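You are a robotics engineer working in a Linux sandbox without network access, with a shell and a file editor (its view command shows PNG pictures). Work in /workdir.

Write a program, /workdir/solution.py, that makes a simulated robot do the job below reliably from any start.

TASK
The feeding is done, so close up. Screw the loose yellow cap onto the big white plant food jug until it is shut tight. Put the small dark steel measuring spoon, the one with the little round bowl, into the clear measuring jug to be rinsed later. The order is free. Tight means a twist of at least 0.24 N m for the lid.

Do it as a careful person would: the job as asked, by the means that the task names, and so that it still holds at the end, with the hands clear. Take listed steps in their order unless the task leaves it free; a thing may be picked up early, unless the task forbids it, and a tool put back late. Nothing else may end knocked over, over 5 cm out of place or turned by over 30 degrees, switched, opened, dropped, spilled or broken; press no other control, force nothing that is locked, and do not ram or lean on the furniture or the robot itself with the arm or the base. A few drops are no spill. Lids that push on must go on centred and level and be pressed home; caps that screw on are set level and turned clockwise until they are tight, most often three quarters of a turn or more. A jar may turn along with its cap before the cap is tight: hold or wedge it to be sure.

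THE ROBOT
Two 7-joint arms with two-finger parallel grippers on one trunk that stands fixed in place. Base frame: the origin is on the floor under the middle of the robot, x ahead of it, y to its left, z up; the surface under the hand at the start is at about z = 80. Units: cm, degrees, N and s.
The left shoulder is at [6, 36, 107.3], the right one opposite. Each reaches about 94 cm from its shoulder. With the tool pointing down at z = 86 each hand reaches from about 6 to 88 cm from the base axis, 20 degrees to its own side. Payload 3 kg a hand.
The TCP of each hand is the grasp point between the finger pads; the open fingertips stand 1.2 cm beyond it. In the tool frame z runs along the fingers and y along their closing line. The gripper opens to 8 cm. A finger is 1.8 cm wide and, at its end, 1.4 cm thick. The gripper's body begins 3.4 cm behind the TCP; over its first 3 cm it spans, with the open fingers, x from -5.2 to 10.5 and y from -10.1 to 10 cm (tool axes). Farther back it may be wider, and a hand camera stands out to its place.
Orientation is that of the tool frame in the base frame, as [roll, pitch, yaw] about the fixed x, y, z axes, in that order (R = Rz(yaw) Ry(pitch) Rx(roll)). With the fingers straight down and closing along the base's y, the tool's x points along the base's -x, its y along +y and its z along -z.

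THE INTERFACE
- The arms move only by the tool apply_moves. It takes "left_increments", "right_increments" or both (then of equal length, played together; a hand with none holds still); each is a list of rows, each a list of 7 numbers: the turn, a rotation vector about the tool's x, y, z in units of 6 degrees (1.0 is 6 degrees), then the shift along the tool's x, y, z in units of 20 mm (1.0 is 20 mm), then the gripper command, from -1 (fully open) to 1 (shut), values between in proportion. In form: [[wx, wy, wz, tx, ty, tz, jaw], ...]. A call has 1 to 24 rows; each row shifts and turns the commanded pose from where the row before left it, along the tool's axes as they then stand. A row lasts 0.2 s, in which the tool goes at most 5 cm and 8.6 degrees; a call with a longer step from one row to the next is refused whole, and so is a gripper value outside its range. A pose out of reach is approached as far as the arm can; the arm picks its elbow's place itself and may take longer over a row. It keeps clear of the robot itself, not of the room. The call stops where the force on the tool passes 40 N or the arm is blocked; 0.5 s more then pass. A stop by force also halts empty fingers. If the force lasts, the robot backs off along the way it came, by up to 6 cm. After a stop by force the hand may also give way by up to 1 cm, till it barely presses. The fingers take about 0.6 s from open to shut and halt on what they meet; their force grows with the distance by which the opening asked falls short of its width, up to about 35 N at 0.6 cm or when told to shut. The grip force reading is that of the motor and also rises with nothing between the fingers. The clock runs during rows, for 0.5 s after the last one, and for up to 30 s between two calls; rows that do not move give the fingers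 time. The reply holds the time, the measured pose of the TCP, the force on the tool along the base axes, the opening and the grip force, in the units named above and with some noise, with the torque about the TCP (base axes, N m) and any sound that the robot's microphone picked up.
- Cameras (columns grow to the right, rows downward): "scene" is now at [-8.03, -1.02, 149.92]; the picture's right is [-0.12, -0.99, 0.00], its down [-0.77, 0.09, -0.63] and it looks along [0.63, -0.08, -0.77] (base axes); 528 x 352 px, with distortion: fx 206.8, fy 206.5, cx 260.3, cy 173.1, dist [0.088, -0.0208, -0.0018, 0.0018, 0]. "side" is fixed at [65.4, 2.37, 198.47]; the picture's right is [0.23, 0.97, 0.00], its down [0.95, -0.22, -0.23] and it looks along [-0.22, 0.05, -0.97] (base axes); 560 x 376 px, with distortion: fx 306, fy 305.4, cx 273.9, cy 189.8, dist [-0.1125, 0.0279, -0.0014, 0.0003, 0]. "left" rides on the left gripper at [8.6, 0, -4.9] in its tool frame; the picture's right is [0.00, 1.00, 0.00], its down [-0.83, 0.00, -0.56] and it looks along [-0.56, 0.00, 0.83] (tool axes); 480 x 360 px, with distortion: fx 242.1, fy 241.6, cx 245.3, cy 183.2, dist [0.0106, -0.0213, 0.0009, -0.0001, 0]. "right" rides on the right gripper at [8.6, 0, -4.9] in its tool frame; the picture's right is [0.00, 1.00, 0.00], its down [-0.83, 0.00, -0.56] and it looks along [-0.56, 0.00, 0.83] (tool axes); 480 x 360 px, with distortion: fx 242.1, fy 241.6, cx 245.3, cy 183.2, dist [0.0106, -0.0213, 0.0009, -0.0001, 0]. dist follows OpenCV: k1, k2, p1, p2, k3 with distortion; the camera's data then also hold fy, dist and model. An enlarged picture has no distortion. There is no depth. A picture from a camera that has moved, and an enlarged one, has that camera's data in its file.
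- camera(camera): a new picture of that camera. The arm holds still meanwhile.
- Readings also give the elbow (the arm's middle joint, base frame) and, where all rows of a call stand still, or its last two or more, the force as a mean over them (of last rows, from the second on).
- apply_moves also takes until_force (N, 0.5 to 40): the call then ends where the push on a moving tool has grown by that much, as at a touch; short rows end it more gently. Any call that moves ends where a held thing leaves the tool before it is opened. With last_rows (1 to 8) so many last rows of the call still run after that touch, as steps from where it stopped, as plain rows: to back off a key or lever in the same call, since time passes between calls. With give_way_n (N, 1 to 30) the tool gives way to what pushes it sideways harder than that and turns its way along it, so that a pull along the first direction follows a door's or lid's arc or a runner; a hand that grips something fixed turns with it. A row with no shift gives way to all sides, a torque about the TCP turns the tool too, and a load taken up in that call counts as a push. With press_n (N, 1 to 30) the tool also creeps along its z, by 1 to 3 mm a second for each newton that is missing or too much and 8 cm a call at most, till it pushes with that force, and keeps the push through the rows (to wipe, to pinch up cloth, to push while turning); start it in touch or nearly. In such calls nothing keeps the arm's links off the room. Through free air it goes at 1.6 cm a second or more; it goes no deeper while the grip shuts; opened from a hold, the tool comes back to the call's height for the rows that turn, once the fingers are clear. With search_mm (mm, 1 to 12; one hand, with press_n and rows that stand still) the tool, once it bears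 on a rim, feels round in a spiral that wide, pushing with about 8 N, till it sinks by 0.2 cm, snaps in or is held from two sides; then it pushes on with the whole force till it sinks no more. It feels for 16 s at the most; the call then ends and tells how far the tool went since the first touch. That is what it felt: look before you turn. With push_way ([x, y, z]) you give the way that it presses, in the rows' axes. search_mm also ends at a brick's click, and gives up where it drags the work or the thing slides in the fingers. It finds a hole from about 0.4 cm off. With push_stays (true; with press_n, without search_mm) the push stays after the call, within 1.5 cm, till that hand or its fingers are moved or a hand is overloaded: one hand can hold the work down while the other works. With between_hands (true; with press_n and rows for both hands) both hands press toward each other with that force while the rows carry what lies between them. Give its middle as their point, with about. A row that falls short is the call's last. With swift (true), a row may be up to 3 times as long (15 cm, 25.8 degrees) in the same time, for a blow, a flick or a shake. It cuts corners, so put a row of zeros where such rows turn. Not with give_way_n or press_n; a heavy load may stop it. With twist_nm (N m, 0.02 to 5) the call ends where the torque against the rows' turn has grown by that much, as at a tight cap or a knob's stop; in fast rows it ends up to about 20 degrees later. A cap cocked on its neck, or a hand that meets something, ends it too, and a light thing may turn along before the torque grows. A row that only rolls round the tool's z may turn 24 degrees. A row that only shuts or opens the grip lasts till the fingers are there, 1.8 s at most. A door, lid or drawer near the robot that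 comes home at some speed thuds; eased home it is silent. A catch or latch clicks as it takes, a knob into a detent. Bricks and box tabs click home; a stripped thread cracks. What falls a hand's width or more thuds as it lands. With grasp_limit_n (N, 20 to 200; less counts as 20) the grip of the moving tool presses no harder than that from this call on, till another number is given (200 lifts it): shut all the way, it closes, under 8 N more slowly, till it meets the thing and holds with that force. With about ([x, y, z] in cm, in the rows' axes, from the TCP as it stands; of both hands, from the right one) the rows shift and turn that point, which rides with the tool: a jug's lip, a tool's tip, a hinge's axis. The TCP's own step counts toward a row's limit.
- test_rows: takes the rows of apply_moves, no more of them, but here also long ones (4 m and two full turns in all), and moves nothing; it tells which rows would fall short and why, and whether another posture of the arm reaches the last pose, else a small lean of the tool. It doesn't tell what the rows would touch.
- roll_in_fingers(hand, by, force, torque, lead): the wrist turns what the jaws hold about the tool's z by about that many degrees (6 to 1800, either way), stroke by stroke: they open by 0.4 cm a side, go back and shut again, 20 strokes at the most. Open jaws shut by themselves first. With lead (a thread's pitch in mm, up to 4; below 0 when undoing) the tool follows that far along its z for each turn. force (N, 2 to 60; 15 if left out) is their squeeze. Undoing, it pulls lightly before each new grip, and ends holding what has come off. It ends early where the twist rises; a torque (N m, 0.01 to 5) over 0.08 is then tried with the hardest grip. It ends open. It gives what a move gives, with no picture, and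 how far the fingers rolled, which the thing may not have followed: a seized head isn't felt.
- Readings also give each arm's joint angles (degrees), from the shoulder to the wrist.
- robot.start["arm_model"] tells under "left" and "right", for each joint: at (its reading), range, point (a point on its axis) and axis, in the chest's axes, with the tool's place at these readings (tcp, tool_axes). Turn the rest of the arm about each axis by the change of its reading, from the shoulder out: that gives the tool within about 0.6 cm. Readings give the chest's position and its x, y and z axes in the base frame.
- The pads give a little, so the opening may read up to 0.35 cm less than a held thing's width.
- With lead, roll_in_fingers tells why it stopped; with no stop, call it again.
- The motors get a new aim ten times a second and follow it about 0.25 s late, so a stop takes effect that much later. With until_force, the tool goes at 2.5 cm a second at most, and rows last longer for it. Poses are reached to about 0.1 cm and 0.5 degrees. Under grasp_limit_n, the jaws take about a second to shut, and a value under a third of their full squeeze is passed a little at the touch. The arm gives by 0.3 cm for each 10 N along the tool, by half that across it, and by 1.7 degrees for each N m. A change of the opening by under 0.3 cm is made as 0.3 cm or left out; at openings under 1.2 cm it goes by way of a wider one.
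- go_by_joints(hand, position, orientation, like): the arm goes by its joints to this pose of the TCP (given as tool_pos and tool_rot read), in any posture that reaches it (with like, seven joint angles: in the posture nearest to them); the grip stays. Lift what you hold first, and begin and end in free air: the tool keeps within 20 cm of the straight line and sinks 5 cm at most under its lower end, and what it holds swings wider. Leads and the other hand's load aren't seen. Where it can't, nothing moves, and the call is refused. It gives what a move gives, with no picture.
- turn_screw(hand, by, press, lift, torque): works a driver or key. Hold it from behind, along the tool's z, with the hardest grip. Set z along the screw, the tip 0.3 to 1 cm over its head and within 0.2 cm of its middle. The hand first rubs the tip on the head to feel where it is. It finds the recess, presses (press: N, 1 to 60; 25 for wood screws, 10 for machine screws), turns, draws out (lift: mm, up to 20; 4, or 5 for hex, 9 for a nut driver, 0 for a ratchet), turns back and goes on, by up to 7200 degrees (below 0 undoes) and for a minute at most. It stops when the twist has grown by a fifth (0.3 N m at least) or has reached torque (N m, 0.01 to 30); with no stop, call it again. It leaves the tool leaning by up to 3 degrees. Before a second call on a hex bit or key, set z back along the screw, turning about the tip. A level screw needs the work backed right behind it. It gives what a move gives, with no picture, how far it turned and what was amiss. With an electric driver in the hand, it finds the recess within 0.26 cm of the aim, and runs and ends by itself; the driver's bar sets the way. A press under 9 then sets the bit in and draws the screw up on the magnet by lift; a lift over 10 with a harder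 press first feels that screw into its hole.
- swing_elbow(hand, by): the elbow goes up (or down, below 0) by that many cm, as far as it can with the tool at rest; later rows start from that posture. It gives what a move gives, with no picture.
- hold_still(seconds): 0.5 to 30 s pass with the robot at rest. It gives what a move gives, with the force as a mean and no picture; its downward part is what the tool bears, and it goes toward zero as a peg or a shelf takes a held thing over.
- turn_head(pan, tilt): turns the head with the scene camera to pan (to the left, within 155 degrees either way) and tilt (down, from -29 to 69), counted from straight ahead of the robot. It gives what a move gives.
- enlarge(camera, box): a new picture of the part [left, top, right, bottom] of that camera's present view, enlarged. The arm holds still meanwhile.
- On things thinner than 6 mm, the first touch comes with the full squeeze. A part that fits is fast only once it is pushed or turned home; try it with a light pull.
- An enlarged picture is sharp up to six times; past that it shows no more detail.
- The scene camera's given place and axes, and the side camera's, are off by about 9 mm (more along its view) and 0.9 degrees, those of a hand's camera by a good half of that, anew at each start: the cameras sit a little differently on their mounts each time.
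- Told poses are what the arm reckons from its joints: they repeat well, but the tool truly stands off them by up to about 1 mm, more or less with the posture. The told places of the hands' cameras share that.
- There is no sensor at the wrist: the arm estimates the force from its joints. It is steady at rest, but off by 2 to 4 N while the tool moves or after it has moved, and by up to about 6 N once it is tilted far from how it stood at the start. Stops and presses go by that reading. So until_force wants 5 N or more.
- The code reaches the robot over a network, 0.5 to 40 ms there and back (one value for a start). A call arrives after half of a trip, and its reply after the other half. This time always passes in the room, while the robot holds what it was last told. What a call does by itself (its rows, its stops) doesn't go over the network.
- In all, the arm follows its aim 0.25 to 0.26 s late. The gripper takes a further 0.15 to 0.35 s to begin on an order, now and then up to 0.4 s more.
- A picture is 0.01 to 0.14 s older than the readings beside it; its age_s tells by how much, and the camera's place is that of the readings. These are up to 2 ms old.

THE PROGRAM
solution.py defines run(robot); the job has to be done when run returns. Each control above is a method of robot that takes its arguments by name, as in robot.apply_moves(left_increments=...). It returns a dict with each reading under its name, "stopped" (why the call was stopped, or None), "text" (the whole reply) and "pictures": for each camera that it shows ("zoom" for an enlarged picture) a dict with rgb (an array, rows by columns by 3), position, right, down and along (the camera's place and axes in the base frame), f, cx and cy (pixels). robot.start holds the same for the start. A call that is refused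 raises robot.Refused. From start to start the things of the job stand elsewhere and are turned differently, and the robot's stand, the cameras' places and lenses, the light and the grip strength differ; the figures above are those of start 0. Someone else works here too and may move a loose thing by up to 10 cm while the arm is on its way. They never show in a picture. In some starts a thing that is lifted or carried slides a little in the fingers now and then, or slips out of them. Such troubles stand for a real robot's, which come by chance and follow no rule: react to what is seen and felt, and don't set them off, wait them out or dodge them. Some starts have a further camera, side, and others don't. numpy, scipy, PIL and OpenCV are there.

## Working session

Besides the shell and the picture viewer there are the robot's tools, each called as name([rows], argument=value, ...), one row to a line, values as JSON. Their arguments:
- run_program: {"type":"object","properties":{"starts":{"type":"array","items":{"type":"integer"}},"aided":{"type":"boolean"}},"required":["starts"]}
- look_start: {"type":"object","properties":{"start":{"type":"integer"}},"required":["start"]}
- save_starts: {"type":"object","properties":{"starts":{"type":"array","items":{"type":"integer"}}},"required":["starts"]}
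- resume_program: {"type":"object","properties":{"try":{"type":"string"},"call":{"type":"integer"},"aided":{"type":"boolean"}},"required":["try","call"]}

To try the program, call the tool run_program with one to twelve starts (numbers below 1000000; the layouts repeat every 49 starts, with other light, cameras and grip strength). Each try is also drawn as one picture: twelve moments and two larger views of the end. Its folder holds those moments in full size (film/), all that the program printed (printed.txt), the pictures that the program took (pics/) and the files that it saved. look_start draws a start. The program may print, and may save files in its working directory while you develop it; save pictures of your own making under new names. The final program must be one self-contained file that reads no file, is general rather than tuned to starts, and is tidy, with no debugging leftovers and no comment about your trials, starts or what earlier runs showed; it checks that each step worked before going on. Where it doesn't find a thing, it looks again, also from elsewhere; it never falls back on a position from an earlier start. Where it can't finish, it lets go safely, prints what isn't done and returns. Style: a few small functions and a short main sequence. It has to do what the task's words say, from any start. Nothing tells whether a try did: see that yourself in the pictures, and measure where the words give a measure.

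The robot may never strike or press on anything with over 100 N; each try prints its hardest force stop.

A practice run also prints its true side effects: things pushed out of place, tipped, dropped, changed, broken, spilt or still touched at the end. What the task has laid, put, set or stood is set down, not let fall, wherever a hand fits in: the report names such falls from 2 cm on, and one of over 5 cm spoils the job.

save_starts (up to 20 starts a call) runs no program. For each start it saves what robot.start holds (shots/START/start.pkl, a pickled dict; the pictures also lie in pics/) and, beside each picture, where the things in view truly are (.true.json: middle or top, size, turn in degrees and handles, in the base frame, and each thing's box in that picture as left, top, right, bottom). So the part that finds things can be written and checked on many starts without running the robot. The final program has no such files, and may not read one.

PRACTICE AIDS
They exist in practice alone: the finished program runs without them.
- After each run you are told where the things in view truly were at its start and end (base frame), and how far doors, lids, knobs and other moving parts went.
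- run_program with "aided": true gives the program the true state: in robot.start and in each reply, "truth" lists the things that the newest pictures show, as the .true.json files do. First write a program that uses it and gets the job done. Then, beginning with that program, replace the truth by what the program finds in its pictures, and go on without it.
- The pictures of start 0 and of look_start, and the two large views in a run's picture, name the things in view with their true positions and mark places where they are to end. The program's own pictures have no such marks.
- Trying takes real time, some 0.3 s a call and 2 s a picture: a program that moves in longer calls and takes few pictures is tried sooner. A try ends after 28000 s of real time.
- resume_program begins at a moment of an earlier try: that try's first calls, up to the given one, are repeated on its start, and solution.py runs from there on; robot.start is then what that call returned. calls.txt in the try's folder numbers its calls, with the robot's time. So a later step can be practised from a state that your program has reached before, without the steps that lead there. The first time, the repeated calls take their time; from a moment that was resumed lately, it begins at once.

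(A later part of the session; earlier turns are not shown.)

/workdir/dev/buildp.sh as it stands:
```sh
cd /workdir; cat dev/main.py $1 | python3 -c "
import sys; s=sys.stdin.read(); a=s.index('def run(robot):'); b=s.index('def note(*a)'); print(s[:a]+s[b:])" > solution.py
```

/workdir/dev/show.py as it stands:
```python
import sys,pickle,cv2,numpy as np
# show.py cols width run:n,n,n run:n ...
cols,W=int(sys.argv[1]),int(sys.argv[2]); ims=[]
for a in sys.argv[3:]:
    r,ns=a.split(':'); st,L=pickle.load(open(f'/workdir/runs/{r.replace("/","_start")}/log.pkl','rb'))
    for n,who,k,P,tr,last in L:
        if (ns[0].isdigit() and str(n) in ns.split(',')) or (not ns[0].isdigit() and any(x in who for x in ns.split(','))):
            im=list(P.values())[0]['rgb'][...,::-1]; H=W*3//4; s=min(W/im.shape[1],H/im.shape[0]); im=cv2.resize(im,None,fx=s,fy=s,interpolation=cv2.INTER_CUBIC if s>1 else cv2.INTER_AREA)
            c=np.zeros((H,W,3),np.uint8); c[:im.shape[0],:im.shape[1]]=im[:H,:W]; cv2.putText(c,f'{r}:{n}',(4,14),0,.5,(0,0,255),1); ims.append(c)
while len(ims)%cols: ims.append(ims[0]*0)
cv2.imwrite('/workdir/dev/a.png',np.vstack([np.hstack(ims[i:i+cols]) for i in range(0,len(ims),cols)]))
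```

run_program(starts=[0,4,8,18,46,59,64,66,80,7,29,40], aided=true)

```text
start 0: the program ran to its end; ended at 178 s after 91 calls; force stops 0; side effects: none; picture: runs/024_start0/film.png
truly, at the start (base frame, cm): plant food jug middle [34.2, 1.6, 93.4], turned -97.0 degrees; measuring spoon middle [81.0, 10.6, 80.4], turned -25.0 degrees; measuring jug middle [62.1, 26.5, 87.3], turned -90.0 degrees
truly, at the end (base frame, cm): plant food jug middle [34.2, 1.6, 93.4], turned -102.0 degrees; measuring spoon middle [62.4, 29.8, 84.8], turned -81.0 degrees; measuring jug middle [62.1, 26.5, 87.3], turned -90.0 degrees; grow bag rim middle [42.9, 63.6, 99.3]

start 4: the program ran to its end; ended at 175 s after 79 calls; force stops 0; side effects: none; picture: runs/024_start4/film.png
truly, at the start (base frame, cm): plant food jug middle [46.6, -20.9, 93.4], turned -10.0 degrees; measuring spoon middle [76.0, -14.4, 80.4], turned -25.0 degrees; measuring jug middle [57.1, 1.5, 87.3], turned -90.0 degrees
truly, at the end (base frame, cm): plant food jug middle [46.6, -20.8, 93.4], turned -15.0 degrees; measuring spoon middle [57.5, 4.0, 84.2], turned -81.0 degrees; measuring jug middle [57.1, 1.6, 87.3], turned -90.0 degrees; grow bag rim middle [37.9, 38.6, 99.3]; lid middle [46.6, -20.8, 106.1], turned -1.0 degrees

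start 8: the program ran to its end; ended at 251 s after 160 calls; force stops 0; side effects: none; picture: runs/024_start8/film.png
truly, at the start (base frame, cm): plant food jug middle [50.1, -25.9, 93.4], turned -174.0 degrees; measuring spoon middle [81.0, -19.4, 80.4], turned -25.0 degrees; measuring jug middle [62.1, -3.5, 87.3], turned -90.0 degrees
truly, at the end (base frame, cm): plant food jug middle [50.1, -25.8, 93.4], turned -177.0 degrees; measuring spoon middle [62.9, -1.5, 84.7], turned -164.0 degrees; measuring jug middle [62.1, -3.4, 87.3], turned -90.0 degrees; grow bag rim middle [42.9, 33.6, 99.3]; lid middle [50.1, -25.8, 106.1], turned 12.0 degrees
put_spoon_in_beaker: there is no room for the arm
put_spoon_in_beaker: there is no room for the arm
put_spoon_in_beaker: there is no room for the arm
put_spoon_in_beaker: there is no room for the arm
put_spoon_in_beaker: there is no room for the arm
put_spoon_in_beaker: there is no room for the arm
Not done: the spoon is not in the measuring jug.

start 18: the program ran to its end; ended at 178 s after 80 calls; force stops 0; side effects: none; picture: runs/024_start18/film.png
truly, at the start (base frame, cm): plant food jug middle [34.5, -21.2, 93.4], turned 1.0 degrees; measuring spoon middle [76.0, -14.4, 80.4], turned -25.0 degrees; measuring jug middle [57.1, 1.5, 87.3], turned -90.0 degrees; grow bag rim middle [37.9, 38.6, 99.3]
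truly, at the end (base frame, cm): plant food jug middle [34.4, -21.2, 93.4], turned -2.0 degrees; measuring spoon middle [57.4, 5.0, 84.9], turned -89.0 degrees; measuring jug middle [57.1, 1.6, 87.3], turned -90.0 degrees; grow bag rim middle [37.9, 38.6, 99.3]; lid middle [34.4, -21.2, 106.0], turned 1.0 degrees

start 46: the program ran to its end; ended at 177 s after 79 calls; force stops 0; side effects: none; picture: runs/024_start46/film.png
truly, at the start (base frame, cm): plant food jug middle [49.2, -16.8, 93.4], turned -9.0 degrees; measuring spoon middle [81.0, -9.4, 80.4], turned -25.0 degrees; measuring jug middle [62.1, 6.5, 87.3], turned -90.0 degrees; grow bag rim middle [42.9, 43.6, 99.3]
truly, at the end (base frame, cm): plant food jug middle [49.2, -16.8, 93.4], turned -11.0 degrees; measuring spoon middle [61.7, 9.2, 84.8], turned -71.0 degrees; measuring jug middle [62.1, 6.6, 87.3], turned -90.0 degrees; grow bag rim middle [42.9, 43.6, 99.3]

start 59: the program ran to its end; ended at 164 s after 77 calls; force stops 0; side effects: none; picture: runs/024_start59/film.png
truly, at the start (base frame, cm): plant food jug middle [42.1, -8.8, 93.4], turned 151.0 degrees; measuring spoon middle [76.0, 5.6, 80.4], turned -25.0 degrees; measuring jug middle [57.1, 21.5, 87.3], turned -90.0 degrees
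truly, at the end (base frame, cm): plant food jug middle [42.1, -8.8, 93.4], turned 148.0 degrees; measuring spoon middle [56.6, 24.7, 85.0], turned -65.0 degrees; measuring jug middle [57.1, 21.6, 87.3], turned -90.0 degrees; grow bag rim middle [37.9, 58.6, 99.3]

start 64: the program ran to its end; ended at 245 s after 108 calls; force stops 0; side effects: none; picture: runs/024_start64/film.png
truly, at the start (base frame, cm): plant food jug middle [51.9, -6.0, 93.4], turned 64.0 degrees; measuring spoon middle [81.0, 10.6, 80.4], turned -25.0 degrees; measuring jug middle [62.1, 26.5, 87.3], turned -90.0 degrees
truly, at the end (base frame, cm): plant food jug middle [51.9, -6.0, 93.4], turned 60.0 degrees; measuring spoon middle [62.4, 30.0, 84.9], turned -80.0 degrees; measuring jug middle [62.1, 26.6, 87.3], turned -90.0 degrees; grow bag rim middle [42.9, 63.6, 99.3]
close_jug: the thing slipped out of the fingers
solution.py:693: UserWarning: Gimbal lock detected. Setting third angle to zero since it is not possible to uniquely determine all angles.
  bench.cross(giver, offer)

start 66: the program ran to its end; ended at 220 s after 108 calls; force stops 0; side effects: none; picture: runs/024_start66/film.png
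truly, at the start (base frame, cm): plant food jug middle [44.6, -22.7, 93.4], turned -174.0 degrees; measuring spoon middle [76.0, 0.6, 80.4], turned -25.0 degrees; measuring jug middle [57.1, 16.5, 87.3], turned -90.0 degrees; pouch top middle [76.9, -15.8, 92.7]
truly, at the end (base frame, cm): plant food jug middle [44.5, -22.7, 93.4], turned -177.0 degrees; measuring spoon middle [56.8, 19.3, 84.8], turned -66.0 degrees; measuring jug middle [57.1, 16.5, 87.3], turned -90.0 degrees; grow bag rim middle [37.9, 53.6, 99.3]; lid middle [44.5, -22.7, 106.1], turned -34.0 degrees
put_spoon_in_beaker: the thing slipped out of the fingers

start 80: the program ran to its end; ended at 166 s after 78 calls; force stops 0; side effects: none; picture: runs/024_start80/film.png
truly, at the start (base frame, cm): plant food jug middle [48.7, -26.0, 93.4], turned 75.0 degrees; measuring spoon middle [76.0, 5.6, 80.4], turned -25.0 degrees; measuring jug middle [57.1, 21.5, 87.3], turned -90.0 degrees; sack top middle [95.4, -24.5, 113.2]
truly, at the end (base frame, cm): plant food jug middle [48.7, -26.0, 93.4], turned 71.0 degrees; measuring spoon middle [56.7, 24.7, 85.1], turned -64.0 degrees; measuring jug middle [57.1, 21.6, 87.3], turned -90.0 degrees; grow bag rim middle [37.9, 58.6, 99.3]; lid middle [48.7, -26.0, 106.1], turned -39.0 degrees

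start 7: the program ran to its end; ended at 166 s after 76 calls; force stops 0; side effects: none; picture: runs/024_start7/film.png
truly, at the start (base frame, cm): plant food jug middle [43.2, 0.3, 93.4], turned -27.0 degrees; measuring spoon middle [76.0, 10.6, 80.4], turned -25.0 degrees; measuring jug middle [57.1, 26.5, 87.3], turned -90.0 degrees
truly, at the end (base frame, cm): plant food jug middle [43.2, 0.3, 93.4], turned -39.0 degrees; measuring spoon middle [56.4, 29.6, 85.1], turned -68.0 degrees; measuring jug middle [57.1, 26.6, 87.3], turned -90.0 degrees; grow bag rim middle [37.9, 63.6, 99.3]

start 29: the program ran to its end; ended at 174 s after 78 calls; force stops 0; side effects: none; picture: runs/024_start29/film.png
truly, at the start (base frame, cm): plant food jug middle [42.2, -10.2, 93.4], turned 58.0 degrees; measuring spoon middle [81.0, 0.6, 80.4], turned -25.0 degrees; measuring jug middle [62.1, 16.5, 87.3], turned -90.0 degrees
truly, at the end (base frame, cm): plant food jug middle [42.2, -10.3, 93.4], turned 56.0 degrees; measuring spoon middle [62.3, 19.8, 84.8], turned -82.0 degrees; measuring jug middle [62.1, 16.6, 87.3], turned -90.0 degrees; grow bag rim middle [42.9, 53.6, 99.3]

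start 40: the program ran to its end; ended at 171 s after 78 calls; force stops 0; side effects: none; picture: runs/024_start40/film.png
truly, at the start (base frame, cm): plant food jug middle [46.9, -4.5, 93.4], turned 72.0 degrees; measuring spoon middle [76.0, 5.6, 80.4], turned -25.0 degrees; measuring jug middle [57.1, 21.5, 87.3], turned -90.0 degrees
truly, at the end (base frame, cm): plant food jug middle [46.9, -4.5, 93.4], turned 69.0 degrees; measuring spoon middle [57.2, 23.9, 84.5], turned -65.0 degrees; measuring jug middle [57.1, 21.5, 87.3], turned -90.0 degrees; grow bag rim middle [37.9, 58.6, 99.3]
```

```bash
cd /workdir; for d in runs/024_start*; do echo "$(basename $d): $(grep -E '^    (inside|dark|seat|search|roll)' $d/notes.txt | sed -e 's/the twist.*/T/' | tr -s ' ' | tr '\n' ';' | cut -c1-230)"; done; grep -v "find neck" runs/024_start8/notes.txt | cut -c1-250 | sed -e 's/ F=.*T=\[[^]]*\]//' | sed -n '/choose/,$p' | head -42
```

```text
024_start0:  dark 0.21; inside 0.13; seat 0.10; roll 258.00 T;
024_start18:  dark 0.31; inside 0.05; seat 1.64; search 0.10 [ 0.02 -0.26 0.1 ]; roll 256.00 T;
024_start29:  dark 0.24; inside -0.01; seat -0.01; roll 271.00 T;
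024_start4:  dark 0.30; inside 0.07; seat 0.13; roll 246.00 T;
024_start40:  dark 0.32; inside 0.28; seat 1.58; search 0.02 [-0.23 -0.21 0.02]; roll 232.00 T;
024_start46:  dark 0.34; inside 0.03; seat 0.10; roll 232.00 T;
024_start59:  dark 0.25; inside 0.15; seat 0.11; roll 231.00 T;
024_start64:  dark 0.21; inside 0.06; inside 0.35; seat 1.59; search 0.17 [-0.07 -0.14 0.17]; roll 271.00 T;
024_start66:  dark 0.56; dark 0.29; inside 0.03; seat 1.60; search 0.06 [-0.01 0.04 0.06]; roll 256.00 T;
024_start7:  dark 0.24; inside 0.11; seat 1.66; search 0.16 [-0.09 0.08 0.16]; roll 270.00 T;
024_start8:  dark 0.40; dark 0.40; dark 0.41; dark 0.41; dark 0.40; dark 0.43; dark 0.40; inside 0.08; seat 0.10; roll 232.00 T;
024_start80:  dark 0.22; inside 0.01; seat 1.72; search 0.16 [ 0.15 -0.05 0.16]; roll 246.00 T;
    choose right [ 77.45 -17.92  81.45] 335.25 0.00 0.00 room 3.08
20 go_by_joints go<cross<travel<approach t=24.4 right [77.46, -17.87, 106.01] [180.0, -0.2, 155.3] w=8.01  
21 apply_moves slide<move t=26.7 right [77.5, -17.96, 90.44] [179.9, 0.1, 155.2] w=8.01  
22 camera view<approach<pick_up_spoon<put_spoon_in_beaker<attempt
    find spoon [ 85.04 -21.45 334.62] 0.41 ERR [ 0.33 -0.31] yaw -25.0
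23 apply_moves grip<pick_up_spoon<put_spoon_in_beaker t=28.4 right [77.49, -17.96, 90.43] [179.9, 0.1, 155.2] w=3.99  
24 apply_moves slide<touch t=33.7 right [77.68, -18.1, 83.2] [179.9, 0.1, 154.7] w=3.99  
25 apply_moves slide<touch t=36.0 right [77.84, -18.09, 81.34] [179.9, 0.0, 154.7] w=3.99 stopped in row 8 (right hand): the force on the tool changed by as much as was asked; the commanded pose now lies on t
26 apply_moves slide<move t=36.7 right [77.7, -18.03, 81.42] [179.9, 0.1, 154.7] w=3.99  
27 apply_moves grip<take<pick_up_spoon t=38.1 right [77.7, -18.03, 81.43] [179.9, 0.1, 154.7] w=1.89  
    choose right [64.79 -1.61 99.5 ] 191.59 -48.00 0.00 room 3.44
28 apply_moves slide<move t=40.5 right [77.61, -18.0, 106.04] [180.0, 0.0, 154.8] w=1.89  
    TRUTH measuring spoon [80.9, -19.4, 105.0] yaw -24.0 tilt 10
29 go_by_joints go<cross<travel<approach t=45.6 right [59.07, -2.82, 109.58] [-179.9, -24.0, 11.6] w=1.89  
    TRUTH measuring spoon [56.1, -3.4, 107.2] yaw -167.0 tilt 14
30 camera view<approach<put_spoon_in_beaker<attempt<achieve
    find beaker [ 62.29  -1.83 270.  ] 0.36 ERR [0.19 0.17] yaw -90.0
31 apply_moves slide<move t=49.0 right [64.73, -1.34, 95.48] [180.0, -47.7, 11.5] w=1.89  
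    TRUTH measuring spoon [62.9, -1.7, 92.1] yaw -167.0 tilt 38
32 apply_moves grip<release<put_spoon_in_beaker t=50.3 right [64.72, -1.35, 95.49] [179.9, -48.2, 11.5] w=3.39  
    TRUTH measuring spoon [62.9, -1.5, 84.7] yaw -165.0 tilt 39
33 apply_moves slide<move t=52.0 right [64.71, -1.39, 103.48] [179.8, -48.1, 11.6] w=3.39  
34 apply_moves grip<release<put_spoon_in_beaker t=53.6 right [64.75, -1.31, 103.47] [179.9, -48.2, 11.6] w=8.01  
35 apply_moves slide<move t=54.7 right [64.77, -1.31, 106.02] [179.9, -48.1, 11.6] w=8.01  
36 go_by_joints go<cross<travel<hand_views t=57.9 right [56.72, -5.22, 120.05] [-179.9, -9.8, -148.7] w=8.01  
37 camera view<hand_views<locate<spoon_is_in_beaker<attempt
    find beaker [ 62.28  -2.16 272.  ] 0.34 ERR [ 0.18 -0.26] yaw -90.0
    dark 0.40
38 go_by_joints go<cross<travel<hand_views t=59.3 right [52.39, -25.4, 120.06] [180.0, -25.7, -167.2] w=8.01  
39 camera view<hand_views<locate<put_spoon_in_beaker<attempt
40 go_by_joints go<cross<travel<hand_views t=60.5 right [56.68, -5.51, 119.97] [180.0, -10.4, -149.0] w=8.01  
41 camera view<hand_views<locate<put_spoon_in_beaker<attempt
    find beaker [ 62.3   -2.02 272.  ] 0.33 ERR [ 0.2  -0.12] yaw -90.0
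42 go_by_joints go<cross<park<head_view t=63.5 right [36.06, -49.93, 134.97] [-179.9, -19.8, 180.0] w=8.01  
43 turn_head head_view<lookouts<guesses<locate<pick_up_spoon
44 camera head_view<lookouts<guesses<locate<pick_up_spoon
45 enlarge head_view<lookouts<guesses<locate<pick_up_spoon
    find spoon [ 72.75 -46.67  96.12] 0.41 ERR [ 13.81 -44.11] yaw -165.0
46 go_by_joints go<cross<travel<hand_views t=66.5 right [60.88, -44.65, 119.98] [-179.9, -10.4, 171.2] w=8.01  
47 camera view<hand_views<locate<pick_up_spoon<put_spoon_in_beaker
    find spoon [ 72.78 -51.45 260.38] 0.23 ERR [ 13.84 -48.89] yaw -165.0
48 go_by_joints go<cross<travel<hand_views t=69.5 right [63.59, -54.69, 119.98] [180.0, -10.0, -139.2] w=8.01  
```

```bash
cd /workdir && cat runs/024_start64/notes.txt | cut -c1-290 | sed -e 's/ T=\[[^]]*\]//' | sed -n '/find cap/,$p' | grep -v -E "camera|turn_head|enlarge" | head -70; python3 dev/show.py 4 360 024/0:spoon_is_in 024/4:spoon_is_in 024/8:spoon_is_in 024/18:spoon_is_in 024/46:spoon_is_in
```

```text
    find cap [44.03 16.94  0.  ] 0.62 ERR [-0.97  1.94] yaw -90.0
47 go_by_joints go<cross<travel<hand_views t=76.5 left [43.25, 17.35, 119.99] [-179.9, -26.0, 153.5] w=7.98 F=[-1.2, 2.2, -0.4]  
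    find cap [44.78 14.94  0.  ] 0.48 ERR [-0.22 -0.06] yaw -90.0
    choose right [44.78 14.94 81.6 ] 52.72 0.00 0.00 room 3.72
49 go_by_joints go<cross<park<travel t=79.4 left [36.07, 49.95, 135.03] [-179.8, -20.0, 179.8] w=7.98 F=[-0.2, 1.9, -0.4]  
50 go_by_joints go<cross<travel<approach t=82.2 right [44.8, 14.97, 106.01] [-179.9, -0.2, -127.1] w=8.01 F=[0.1, 0.2, 1.4]  
51 apply_moves slide<move t=84.5 right [44.81, 14.97, 88.66] [180.0, 0.1, -127.5] w=8.01 F=[0.0, -0.5, 0.5]  
    find cap [45.06 15.11  0.  ] 0.59 ERR [0.06 0.11] yaw -90.0
    inside 0.06
53 apply_moves slide<touch t=90.0 right [44.94, 15.13, 81.64] [179.9, 0.1, -127.5] w=8.01 F=[-1.0, -0.9, 0.4]  
54 apply_moves grip<take<pick_up_cap t=92.0 right [44.92, 15.15, 81.65] [180.0, 0.1, -127.2] w=4.76 F=[-1.2, -0.7, 0.5]  
    choose right [ 51.96  -5.86 110.8 ] 33.26 0.00 0.00 room 2.30
55 apply_moves slide<move t=95.7 right [44.91, 15.04, 117.99] [180.0, 0.1, -127.2] w=3.98 F=[0.5, 1.5, 0.8]  
    TRUTH lid [44.9, 14.9, 107.0] yaw -110.0 tilt 0
56 go_by_joints go<cross<travel<set_cap_on_neck t=96.3 right [44.9, 15.09, 118.02] [180.0, 0.2, -127.2] w=0.0 F=[0.3, 1.6, 0.7] stopped (right hand): the held thing left the tool; the commanded pose is now the measured one ['heard: thud']
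    TRUTH lid [39.8, 11.8, 82.7] yaw -125.0 tilt 116
    TROUBLE close_jug the thing slipped out of the fingers
57 apply_moves grip<let_go<attempt t=97.2 right [44.9, 15.09, 118.01] [180.0, 0.2, -127.2] w=0.0 F=[0.3, 1.6, 0.7]  
    TRUTH lid [36.7, 18.5, 81.1] yaw -122.0 tilt 179
58 apply_moves grip<release<let_go t=98.6 right [44.9, 15.09, 118.01] [180.0, 0.2, -127.2] w=1.51 F=[0.4, 1.6, 0.7]  
59 apply_moves slide<move t=100.3 right [44.9, 15.02, 125.97] [180.0, 0.2, -127.2] w=1.51 F=[-1.9, 0.0, -1.7]  
60 apply_moves grip<release<let_go t=102.0 right [44.9, 15.02, 125.96] [180.0, 0.2, -127.2] w=7.98 F=[-1.6, 0.8, -0.6]  
61 go_by_joints go<cross<travel<hand_views t=104.1 right [54.03, -4.44, 120.1] [-179.8, -26.2, -147.0] w=7.98 F=[-1.2, -1.3, -0.8]  
    find neck [51.94 -5.91  0.  ] 0.60 ERR [0.04 0.09] yaw 64.0
63 go_by_joints go<cross<travel<hand_views t=109.9 right [49.75, -7.33, 120.0] [-179.6, -25.9, 32.9] w=7.98 F=[-0.1, 0.9, 2.3]  
    find neck [52.01 -5.7   0.  ] 0.57 ERR [0.11 0.3 ] yaw 64.0
    find jug [51.97 -5.81 64.  ] 0 ERR [0.07 0.19] yaw 64.0
65 go_by_joints go<cross<park<head_view t=114.5 right [35.99, -49.98, 135.0] [179.9, -19.8, -179.9] w=7.98 F=[0.5, 0.0, -0.2]  
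    find cap [35.7  20.25  0.  ] 0.61 ERR [-1.    1.75] yaw -122.0
69 go_by_joints go<cross<travel<hand_views t=118.8 left [34.88, 20.73, 120.01] [179.8, -25.9, 152.2] w=7.98 F=[-0.9, 1.6, -0.6]  
    find cap [36.72 18.5   0.  ] 0.50 ERR [0.02 0.  ] yaw -122.0
    choose right [36.72 18.5  81.6 ] 60.59 0.00 0.00 room 5.50
71 go_by_joints go<cross<park<travel t=121.2 left [36.06, 50.04, 135.04] [-179.9, -20.0, 179.8] w=7.98 F=[0.0, 0.5, 0.0]  
72 go_by_joints go<cross<travel<approach t=124.3 right [36.72, 18.53, 106.0] [-179.8, -0.1, -119.3] w=7.98 F=[-1.4, -0.1, 0.9]  
73 apply_moves slide<move t=126.7 right [36.63, 18.49, 88.56] [179.9, 0.2, -119.4] w=7.98 F=[-0.3, -0.4, -0.4]  
    find cap [36.86 18.75  0.  ] 0.59 ERR [0.16 0.25] yaw -122.0
    inside 0.35
75 apply_moves slide<touch t=132.1 right [36.78, 18.75, 81.68] [179.9, 0.2, -119.4] w=7.98 F=[-0.2, 0.0, 0.3]  
76 apply_moves grip<take<pick_up_cap t=133.9 right [36.74, 18.72, 81.67] [179.7, -0.4, -119.4] w=4.68 F=[0.3, 0.6, 1.0]  
    choose right [ 40.  10. 119.] -90.00 -90.00 0.00 room 9.33
77 apply_moves slide<move t=136.3 right [36.72, 18.65, 105.9] [179.8, -0.2, -119.4] w=4.68 F=[-0.3, 0.1, -1.4]  
    TRUTH lid [36.6, 18.5, 105.3] yaw -122.0 tilt 180
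78 go_by_joints go<cross<hand_over<pick_up_cap t=140.4 right [40.03, 9.93, 118.98] [81.6, -90.0, -171.5] w=4.68 F=[-1.3, 4.2, 1.6]  
    TRUTH lid [40.0, 10.5, 119.1] yaw 11.0 tilt 90
79 go_by_joints go<cross<hand_over<pick_up_cap t=143.3 left [39.96, 19.99, 119.08] [-90.0, 0.2, 180.0] w=7.98 F=[0.9, -0.4, -1.9]  
80 apply_moves slide<move t=145.6 left [40.02, 11.02, 118.94] [-90.0, -0.4, 179.8] w=7.98 F=[-0.1, 0.1, -3.6]  
81 apply_moves grip<take<hand_over t=147.5 left [40.01, 11.03, 119.02] [-89.9, -0.2, 179.8] w=4.76 F=[-0.5, -0.8, 0.2]  
    TRUTH lid [40.0, 10.5, 119.0] yaw 15.0 tilt 91
82 apply_moves grip<hand_over<pick_up_cap t=149.0 right [40.01, 9.95, 119.03] [-44.4, -90.0, -45.5] w=7.98 F=[-2.4, 5.5, 1.6]  
    TRUTH lid [40.0, 10.5, 118.9] yaw 12.0 tilt 90
83 apply_moves slide<move t=150.3 right [40.05, 1.04, 118.94] [151.8, -90.0, 118.2] w=7.98 F=[-1.3, 5.0, -0.8]  
    choose left [ 51.97  -5.81 110.8 ] -42.28 0.00 0.00 room 2.29
84 go_by_joints go<cross<park<travel t=153.8 right [35.97, -50.04, 134.96] [179.8, -20.0, 179.8] w=7.98 F=[0.0, 0.3, -2.4]  
85 go_by_joints go<cross<travel<set_cap_on_neck t=157.1 left [51.98, -5.8, 117.97] [-179.8, 0.0, 137.8] w=4.76 F=[-1.1, 0.3, -0.6]  
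    TRUTH lid [51.9, -5.8, 117.5] yaw -130.0 tilt 1
86 apply_moves slide<move t=158.8 left [51.95, -5.82, 110.81] [179.9, 0.3, 137.8] w=4.76 F=[-1.7, 1.3, -0.6]  
    TRUTH lid [51.9, -5.8, 110.3] yaw -130.0 tilt 1
87 apply_moves slide<touch t=161.5 left [52.02, -5.77, 108.39] [-180.0, -0.2, 137.4] w=4.76 F=[-0.3, 1.4, -0.4] stopped in row 11 (left hand): the force on the tool changed by as much as was asked; the commanded pose now lies on the row's line, as far along as the too
    TRUTH lid [52.0, -5.8, 107.9] yaw -131.0 tilt 1
    seat 1.59
88 apply_moves set_cap_on_neck<close_jug<attempt t=168.2 left [51.9, -5.95, 106.97] [179.4, -0.3, 136.8] w=4.76 F=[-0.3, 1.1, 0.6] stopped in row 3 (left hand): it sank and bears again, or is held from two sides; the commanded pose is now the measured one 
    TRUTH lid [51.9, -6.0, 106.5] yaw -134.0 tilt 4
    search 0.17 [-0.07 -0.14  0.17]
89 apply_moves grip<release<set_cap_on_neck t=169.6 left [51.9, -5.95, 106.97] [179.4, -0.4, 136.8] w=6.27 F=[-0.1, 0.9, -0.4]  
    TRUTH lid [51.9, -6.0, 106.3] yaw -134.0 tilt 0
90 apply_moves slide<move t=171.3 left [51.89, -5.94, 114.96] [179.4, -0.3, 136.8] w=6.27 F=[-1.1, -0.2, -0.5]  
91 apply_moves grip<release<set_cap_on_neck t=172.7 left [51.89, -5.94, 114.94] [179.4, -0.3, 136.8] w=7.96 F=[-1.3, -0.2, -0.3]  
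92 go_by_joints go<cross<park<travel t=175.3 left [35.93, 50.06, 135.03] [-179.9, -20.1, -180.0] w=7.96 F=[0.3, -0.6, -1.0]  
93 go_by_joints go<cross<travel<hand_views t=177.5 right [54.06, -4.33, 119.96] [-180.0, -25.9, -146.7] w=7.98 F=[-0.2, -1.5, -1.0]  
    find lid [51.89 -6.    0.  ] 0.52 ERR [-0.01 -0.  ] yaw -134.0
```

View /workdir/runs/024_start64/film.png

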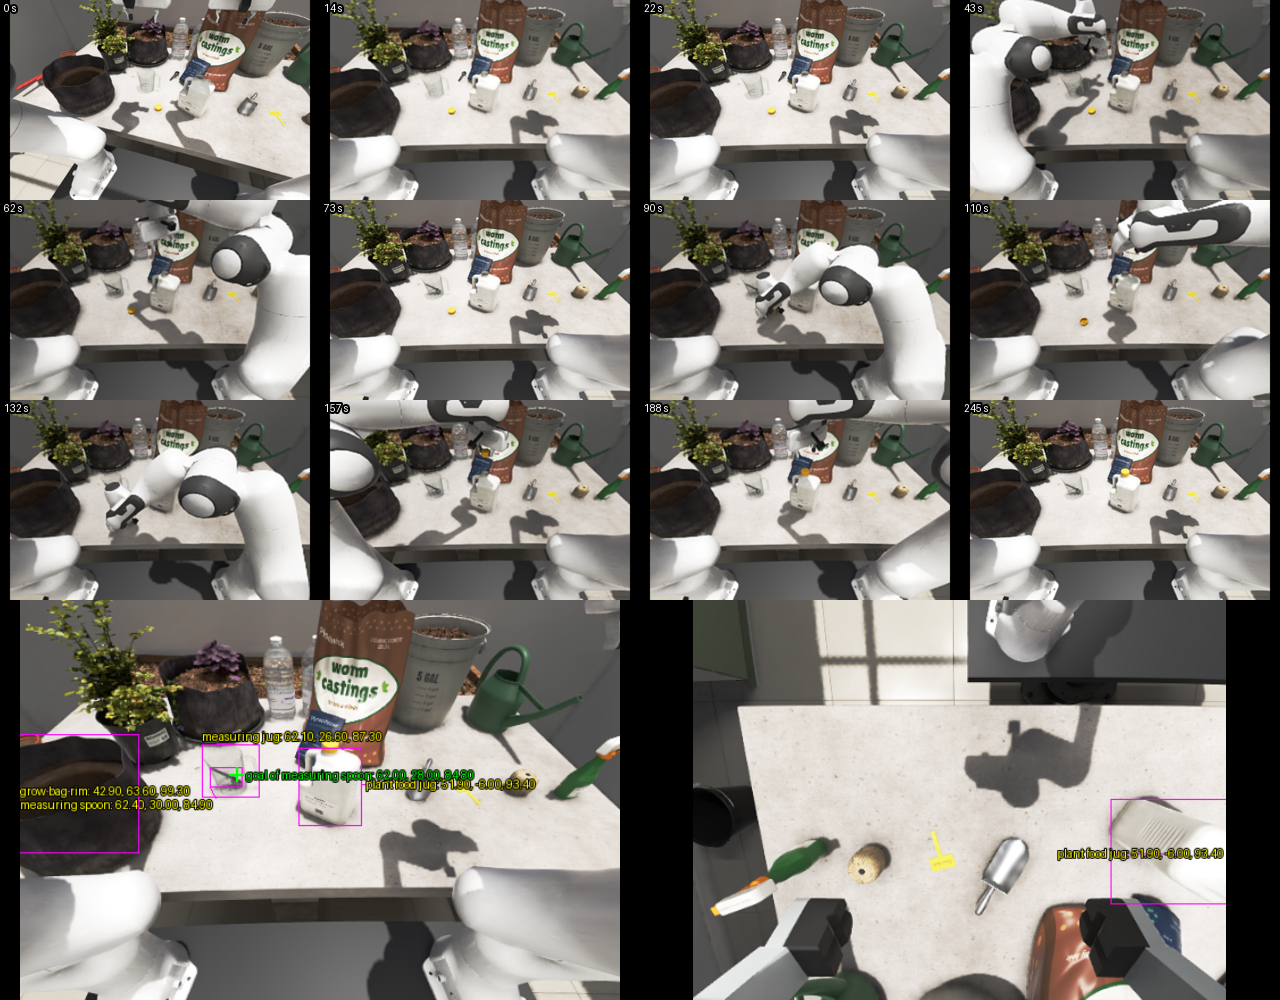

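```bash
cd /workdir && for s in 7 0 29 80 46; do grep -E "roll_in" runs/024_start$s/notes.txt | cut -c1-200; grep -n roll_in runs/024_start$s/calls.txt | cut -c1-120; done; cat > dev/probe.py <<'E'


def note(*a): pass
np.set_printoptions(precision=2, suppress=True, linewidth=200)
mount_error = lambda *a: (np.zeros(4), 0)


def run(robot):
    r = robot.start
    name = 'left' if r['left_tool_pos'][2] < r['right_tool_pos'][2] else 'right'
    def state(r):
        T = {t['name']: t for t in r.get('truth') or []}
        return [(n, T[n]['centre'], T[n]['yaw']) for n in ('plant food jug', 'lid') if n in T], r[name + '_wrist_torque'], r[name + '_force'], r[name + '_tool_rot'][2]
    print(state(r))
    r = robot.roll_in_fingers(hand=name, by=540, force=30, torque=0.33, lead=4)
    print(r['fingers rolled'], r['stopped'], state(r))
    rows = lambda rows, **k: robot.apply_moves(**{name + '_increments': rows}, **k)
    r = rows([[0, 0, 0, 0, 0, 0, 1]] * 3); print('grip', state(r))
    for i in range(6):
        r = rows([[0, 0, 0.2, 0, 0, 0, 1]] * 2); print(state(r))
    rows([[0, 0, 0, 0, 0, 0, -1]] * 3)
E
sh dev/buildp.sh dev/probe.py
```

```text
68 roll_in_fingers tighten_cap<close_jug<attempt<achieve t=150.3 left [43.17, 0.38, 106.49] [-180.0, 0.3, 95.9] w=7.12 F=[1.7, 0.6, -0.4] T=[0.07, 0.21, -0.01] the twist at the wrist rose to the torqu
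68:68 150.3 s roll_in_fingers
83 roll_in_fingers tighten_cap<close_jug<attempt<achieve t=162.2 left [34.15, 1.56, 106.47] [-179.9, -0.3, 91.8] w=7.14 F=[1.1, 0.1, 0.0] T=[-0.11, 0.01, 0.05] the twist at the wrist rose to the torqu
83:83 162.2 s roll_in_fingers
70 roll_in_fingers tighten_cap<close_jug<attempt<achieve t=158.8 right [42.2, -10.24, 106.58] [179.9, 0.3, 177.6] w=7.17 F=[-1.9, -0.8, -1.3] T=[0.0, -0.16, -0.04] the twist at the wrist rose to the t
70:70 158.8 s roll_in_fingers
70 roll_in_fingers tighten_cap<close_jug<attempt<achieve t=150.5 right [48.72, -25.96, 106.57] [179.9, -0.1, 151.9] w=7.22 F=[-0.2, -1.2, 1.2] T=[-0.04, 0.02, -0.13] the twist at the wrist rose to the
70:70 150.5 s roll_in_fingers
71 roll_in_fingers tighten_cap<close_jug<attempt<achieve t=161.3 right [49.2, -16.84, 106.46] [179.9, 0.2, 169.0] w=7.15 F=[0.9, 0.5, -1.3] T=[-0.03, 0.01, 0.04] the twist at the wrist rose to the tor
71:71 161.3 s roll_in_fingers
```

resume_program(try="runs/024_start7", call=67, aided=true)

```text
start 7: the program ran to its end; ended at 158 s after 9 calls; force stops 0; side effects: none; picture: runs/025_start7/film.png
truly, at the start (base frame, cm): plant food jug middle [43.2, 0.3, 93.4], turned -27.0 degrees; measuring spoon middle [76.0, 10.6, 80.4], turned -25.0 degrees; measuring jug middle [57.1, 26.5, 87.3], turned -90.0 degrees
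truly, at the end (base frame, cm): plant food jug middle [43.2, 0.3, 93.4], turned -33.0 degrees; measuring spoon middle [56.4, 29.6, 85.1], turned -68.0 degrees; measuring jug middle [57.1, 26.6, 87.3], turned -90.0 degrees; lid middle [43.2, 0.3, 106.0], turned 15.0 degrees; mycorrhizae pouch middle [70.9, -2.2, 85.4], turned -121.0 degrees; pouch top middle [76.9, -5.7, 92.7]
([('plant food jug', [43.2, 0.3, 93.4], -27.0), ('lid', [43.2, 0.3, 106.3], -70.0)], [0.03, 0.39, 0.11], [2.5, 0.0, -0.1], 136.6)
245.0 the twist at the wrist rose to the torque asked for ([('plant food jug', [43.2, 0.3, 93.4], -31.0), ('lid', [43.2, 0.3, 106.1], 23.0)], [0.08, 0.11, -0.06], [0.9, -0.3, -1.2], 108.5)
grip ([('plant food jug', [43.2, 0.3, 93.4], -31.0), ('lid', [43.2, 0.3, 106.1], 24.0)], [0.09, 0.12, -0.09], [0.9, -0.3, -1.2], 108.4)
([('plant food jug', [43.2, 0.3, 93.4], -31.0), ('lid', [43.2, 0.3, 106.1], 22.0)], [0.11, 0.13, 0.32], [0.8, -0.3, -0.4], 107.0)
([('plant food jug', [43.2, 0.3, 93.4], -31.0), ('lid', [43.2, 0.3, 106.1], 20.0)], [-0.06, 0.18, 0.32], [0.6, 1.3, -0.1], 104.4)
([('plant food jug', [43.2, 0.3, 93.4], -31.0), ('lid', [43.2, 0.3, 106.1], 18.0)], [0.12, 0.25, 0.36], [1.5, 0.2, -0.6], 102.4)
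([('plant food jug', [43.2, 0.3, 93.4], -31.0), ('lid', [43.2, 0.3, 106.0], 16.0)], [0.16, 0.29, 0.51], [1.4, -0.6, -1.1], 100.1)
([('plant food jug', [43.2, 0.3, 93.4], -31.0), ('lid', [43.2, 0.3, 106.0], 15.0)], [0.08, 0.27, 0.84], [0.7, 1.4, -0.6], 98.4)
([('plant food jug', [43.2, 0.3, 93.4], -33.0), ('lid', [43.2, 0.3, 106.0], 14.0)], [0.02, 0.2, 0.56], [1.4, 2.9, -0.6], 95.4)
```

resume_program(try="runs/024_start29", call=69, aided=true)

```text
start 29: the program ran to its end; ended at 167 s after 9 calls; force stops 0; side effects: none; picture: runs/026_start29/film.png
truly, at the start (base frame, cm): plant food jug middle [42.2, -10.2, 93.4], turned 58.0 degrees; measuring spoon middle [81.0, 0.6, 80.4], turned -25.0 degrees; measuring jug middle [62.1, 16.5, 87.3], turned -90.0 degrees
truly, at the end (base frame, cm): plant food jug middle [42.2, -10.2, 93.4], turned 51.0 degrees; measuring spoon middle [62.3, 19.8, 84.8], turned -82.0 degrees; measuring jug middle [62.1, 16.6, 87.3], turned -90.0 degrees; lid middle [42.2, -10.2, 106.0], turned 9.0 degrees; grow bag rim middle [42.9, 53.6, 99.3]; mycorrhizae pouch middle [75.9, -12.2, 85.4], turned -121.0 degrees; pouch top middle [81.9, -15.7, 92.7]
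([('plant food jug', [42.2, -10.2, 93.4], 58.0), ('lid', [42.2, -10.2, 106.3], -74.0)], [0.18, -0.03, -0.06], [-0.5, -1.5, -0.1], -144.4)
246.0 the twist at the wrist rose to the torque asked for ([('plant food jug', [42.2, -10.2, 93.4], 58.0), ('lid', [42.2, -10.2, 106.1], 22.0)], [-0.03, -0.11, 0.0], [-0.7, -0.2, -1.4], -169.7)
grip ([('plant food jug', [42.2, -10.2, 93.4], 58.0), ('lid', [42.2, -10.2, 106.1], 22.0)], [-0.01, -0.11, 0.02], [-0.7, -0.1, -1.4], -169.7)
([('plant food jug', [42.2, -10.2, 93.4], 58.0), ('lid', [42.2, -10.2, 106.1], 21.0)], [0.02, -0.08, 0.51], [-1.6, -1.7, 0.0], -170.9)
([('plant food jug', [42.2, -10.2, 93.4], 58.0), ('lid', [42.2, -10.2, 106.1], 18.0)], [0.09, -0.08, 0.39], [-0.8, -0.9, -0.9], -173.5)
([('plant food jug', [42.2, -10.2, 93.4], 58.0), ('lid', [42.2, -10.2, 106.0], 16.0)], [0.13, 0.0, 0.55], [-0.5, -0.3, -1.1], -175.7)
([('plant food jug', [42.2, -10.2, 93.4], 56.0), ('lid', [42.2, -10.2, 106.0], 13.0)], [0.14, -0.1, 0.3], [-0.8, -1.4, -1.5], -178.4)
([('plant food jug', [42.2, -10.2, 93.4], 54.0), ('lid', [42.2, -10.2, 106.0], 11.0)], [0.05, -0.14, 0.42], [-1.6, -1.2, -0.8], 179.4)
([('plant food jug', [42.2, -10.2, 93.4], 51.0), ('lid', [42.2, -10.2, 106.0], 9.0)], [0.0, -0.23, 0.38], [-1.5, -0.4, -0.8], 176.7)
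```

```bash
cd /workdir && for s in 7 29 0 4 8 18 46 59 64 66 80 40; do echo "$s: $(grep 'TRUTH plant' runs/024_start$s/notes.txt | sed -e 's/.*yaw//' -e 's/tilt.*//' | tr -d '\n') | lid $(grep 'TRUTH lid' runs/024_start$s/notes.txt | tail -2 | sed -e 's/.*, 1/1/' -e 's/tilt.*//' | tr -d '\n') $(grep '^    roll' runs/024_start$s/notes.txt | cut -c5-16)"; done; python3 - <<'E'
import pickle
st,L=pickle.load(open('/workdir/runs/024_start7/log.pkl','rb'))
print([t for t in L[-1][4] if t['name'] in ('lid','plant food jug')])
print(st.keys())
E
```

```text
7:  -27.0  -39.0  | lid 106.3] yaw -70.0 106.1] yaw 13.0  roll 270.00 
29:  58.0  56.0  | lid 106.3] yaw -74.0 106.0] yaw 14.0  roll 271.00 
0:  -97.0  -102.0  | lid 106.3] yaw -135.0 106.1] yaw -47.0  roll 258.00 
4:  -10.0  -15.0  | lid 106.3] yaw -91.0 106.1] yaw -1.0  roll 246.00 
8:  -174.0  -177.0  | lid 106.3] yaw -77.0 106.1] yaw 12.0  roll 232.00 
18:  1.0  -2.0  | lid 106.3] yaw -87.0 106.0] yaw 1.0  roll 256.00 
46:  -9.0  -11.0  | lid 106.3] yaw -78.0 106.0] yaw 10.0  roll 232.00 
59:  151.0  148.0  | lid 106.3] yaw -88.0 106.0] yaw -2.0  roll 231.00 
64:  64.0  60.0  | lid 106.3] yaw -134.0 106.1] yaw -47.0  roll 271.00 
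66:  -174.0  -177.0  | lid 106.3] yaw -122.0 106.1] yaw -34.0  roll 256.00 
80:  75.0  71.0  | lid 106.3] yaw -130.0 106.1] yaw -39.0  roll 246.00 
40:  72.0  69.0  | lid 106.3] yaw -33.0 106.0] yaw 54.0  roll 232.00 
[{'name': 'plant food jug', 'centre': [43.2, 0.3, 93.4], 'size': [17.0, 11.8, 26.8], 'yaw': -39.0, 'tilt': 0, 'foot_top_z': [80.0, 106.8], 'handles': [[48.6, -4.0, 97.1]]}, {'name': 'lid', 'centre': [43.2, 0.3, 106.1], 'size': [4.8, 4.8, 2.2], 'yaw': 13.0, 'tilt': 0, 'foot_top_z': [105.0, 107.2]}]
dict_keys(['stopped', 'text', 'time', 'left_tool_pos', 'left_tool_rot', 'left_force', 'left_wrist_torque', 'left_width', 'left_grasp_force', 'left_joint angles', 'left_elbow', 'right_tool_pos', 'right_tool_rot', 'right_force', 'right_wrist_torque', 'right_width', 'right_grasp_force', 'right_joint angles', 'right_elbow', 'chest position', 'chest axes', 'head pan, tilt', 'truth', 'pictures', 'arm_model'])
```

```bash
cd /workdir && cat > dev/probe.py <<'E'


def note(*a): pass
np.set_printoptions(precision=2, suppress=True, linewidth=200)


def run(robot):
    r = robot.start
    name = 'left' if r['left_tool_pos'][2] < r['right_tool_pos'][2] else 'right'
    T0 = {t['name']: t for t in r['truth']}
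    def state(r):
        T = {t['name']: t for t in r.get('truth') or []}
        j = T0['plant food jug']['yaw'] - T['plant food jug']['yaw']
        return f"{(T0['lid']['yaw'] - T['lid']['yaw'] - j) % 360:.0f}/{j:.0f}:{r[name + '_wrist_torque'][2]:.2f}"
    rows = lambda rows, **k: robot.apply_moves(**{name + '_increments': rows}, **k)
    print('air', *[state(rows([[0, 0, 0.3, 0, 0, 0, -1]] + [[0, 0, 0, 0, 0, 0, -1]] * 3)) for _ in range(6)])
    rows([[0, 0, -1.8, 0, 0, 0, -1]])
    r = robot.roll_in_fingers(hand=name, by=235, force=30, lead=4)
    print(r['fingers rolled'], r['stopped'], state(r))
    r = rows([[0, 0, 0, 0, 0, 0, 1]] * 3); print('grip', state(r))
    out = []
    for i in range(40):
        r = rows([[0, 0, 0.25, 0, 0, 0, 1]] + [[0, 0, 0, 0, 0, 0, 1]] * 3); out.append(state(r))
        if int(out[-1].split('/')[1].split(':')[0]) > 9: break
    print(*out)
    print(r['text'][-700:])
    rows([[0, 0, 0, 0, 0, 0, -1]] * 3)
E
sh dev/buildp.sh dev/probe.py
```

```text
(no output)
```

resume_program(try="runs/024_start7", call=67, aided=true)

```text
start 7: the program ran to its end; ended at 195 s after 42 calls; force stops 0; side effects: none; picture: runs/027_start7/film.png
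truly, at the start (base frame, cm): plant food jug middle [43.2, 0.3, 93.4], turned -27.0 degrees; measuring spoon middle [76.0, 10.6, 80.4], turned -25.0 degrees; measuring jug middle [57.1, 26.5, 87.3], turned -90.0 degrees
truly, at the end (base frame, cm): plant food jug middle [43.2, 0.3, 93.4], turned -38.0 degrees; measuring spoon middle [56.4, 29.6, 85.1], turned -68.0 degrees; measuring jug middle [57.1, 26.6, 87.3], turned -90.0 degrees; lid middle [43.2, 0.3, 106.0], turned 10.0 degrees; mycorrhizae pouch middle [70.9, -2.2, 85.4], turned -121.0 degrees; pouch top middle [76.9, -5.7, 92.7]
air 0/0:0.06 0/0:0.07 0/0:0.03 0/0:0.09 0/0:0.04 0/0:0.04
235.0 None 235/0:0.00
grip 235/0:0.01
236/0:-0.05 238/0:0.02 239/0:0.01 240/0:0.02 242/0:0.05 243/0:0.04 245/0:0.07 246/0:0.06 248/0:0.00 249/0:0.09 251/0:0.12 252/0:0.20 254/0:0.21 255/0:0.27 257/0:0.25 258/0:0.27 259/0:0.34 261/0:0.34 262/0:0.35 263/0:0.44 265/0:0.48 266/0:0.46 268/0:0.46 269/0:0.53 270/0:0.98 270/2:0.42 270/3:0.50 270/4:0.97 270/7:0.31 270/7:0.97 270/9:0.45 270/11:0.49
9, -0.41]
left_wrist_torque: [-0.08, 0.32, 0.49]
left_width: 4.7
left_grasp_force: 37.8
left_joint angles: [38.5, -5.2, 5.1, 125.5, 0.7, 59.8, -101.5]
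left_elbow: [9.69, 32.11, 139.5]
right_tool_pos: [35.97, -49.98, 135.0]
right_tool_rot: [179.9, -20.0, 179.9]
right_force: [0.6, 0.8, 0.1]
right_mean force: [0.64, 0.77, 0.11]
right_wrist_torque: [-0.12, 0.03, 0.08]
right_width: 8.0
right_grasp_force: 0.1
right_joint angles: [-20.2, -21.4, 0.3, 97.1, -7.7, 123.0, -22.9]
right_elbow: [2.41, -34.59, 139.71]
left joints allow a turn about the tool's z of: [100.0, -220.0]
chest position: [-0.0, -0.0, 107.3]
chest axes: [[1.0, 0.0, 0.0], [0.0, 1.0, 0.0], [0.0, 0.0, 1.0]]
head pan, tilt: [0.0, 48.0]
```

resume_program(try="runs/024_start29", call=69, aided=true)

```text
start 29: the program ran to its end; ended at 204 s after 42 calls; force stops 0; side effects: none; picture: runs/028_start29/film.png
truly, at the start (base frame, cm): plant food jug middle [42.2, -10.2, 93.4], turned 58.0 degrees; measuring spoon middle [81.0, 0.6, 80.4], turned -25.0 degrees; measuring jug middle [62.1, 16.5, 87.3], turned -90.0 degrees
truly, at the end (base frame, cm): plant food jug middle [42.2, -10.2, 93.4], turned 47.0 degrees; measuring spoon middle [62.3, 19.8, 84.8], turned -82.0 degrees; measuring jug middle [62.1, 16.6, 87.3], turned -90.0 degrees; lid middle [42.2, -10.2, 106.0], turned 5.0 degrees; grow bag rim middle [42.9, 53.6, 99.3]; mycorrhizae pouch middle [75.9, -12.2, 85.4], turned -121.0 degrees; pouch top middle [81.9, -15.7, 92.7]
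air 0/0:0.06 0/0:0.12 0/0:0.00 0/0:-0.08 0/0:0.01 0/0:-0.07
235.0 None 236/0:-0.10
grip 236/0:-0.07
237/0:0.02 239/0:-0.09 240/0:-0.05 242/0:0.04 243/0:-0.08 245/0:0.07 246/0:0.03 248/0:0.09 249/0:0.13 251/0:0.19 252/0:0.24 253/0:0.22 255/0:0.23 256/0:0.22 257/0:0.26 259/0:0.17 260/0:0.19 261/0:0.25 263/0:0.34 264/0:0.34 265/0:0.31 267/0:0.39 268/0:0.30 270/0:0.35 270/0:0.95 270/3:0.36 270/4:0.52 271/4:0.87 270/7:0.30 270/8:0.52 271/9:0.36 270/11:0.60

left_wrist_torque: [-0.13, 0.09, 0.02]
left_width: 7.99
left_grasp_force: 0.1
left_joint angles: [-20.3, -21.4, 0.3, 97.1, -7.8, 123.0, -23.1]
left_elbow: [2.39, 34.61, 139.69]
right_tool_pos: [42.22, -10.25, 106.57]
right_tool_rot: [180.0, 0.2, 114.2]
right_force: [-1.9, -2.3, -0.5]
right_mean force: [-1.6, -2.26, -0.16]
right_wrist_torque: [0.23, -0.03, 0.6]
right_width: 4.76
right_grasp_force: 43.8
right_joint angles: [-6.7, -22.6, 39.5, 137.8, 16.0, 61.0, 88.5]
right_elbow: [0.38, -30.0, 138.91]
right joints allow a turn about the tool's z of: [60.0, -310.0]
chest position: [-0.01, 0.01, 107.31]
chest axes: [[1.0, 0.0, 0.0], [0.0, 1.0, 0.0], [0.0, 0.0, 1.0]]
head pan, tilt: [-0.1, 48.0]
```

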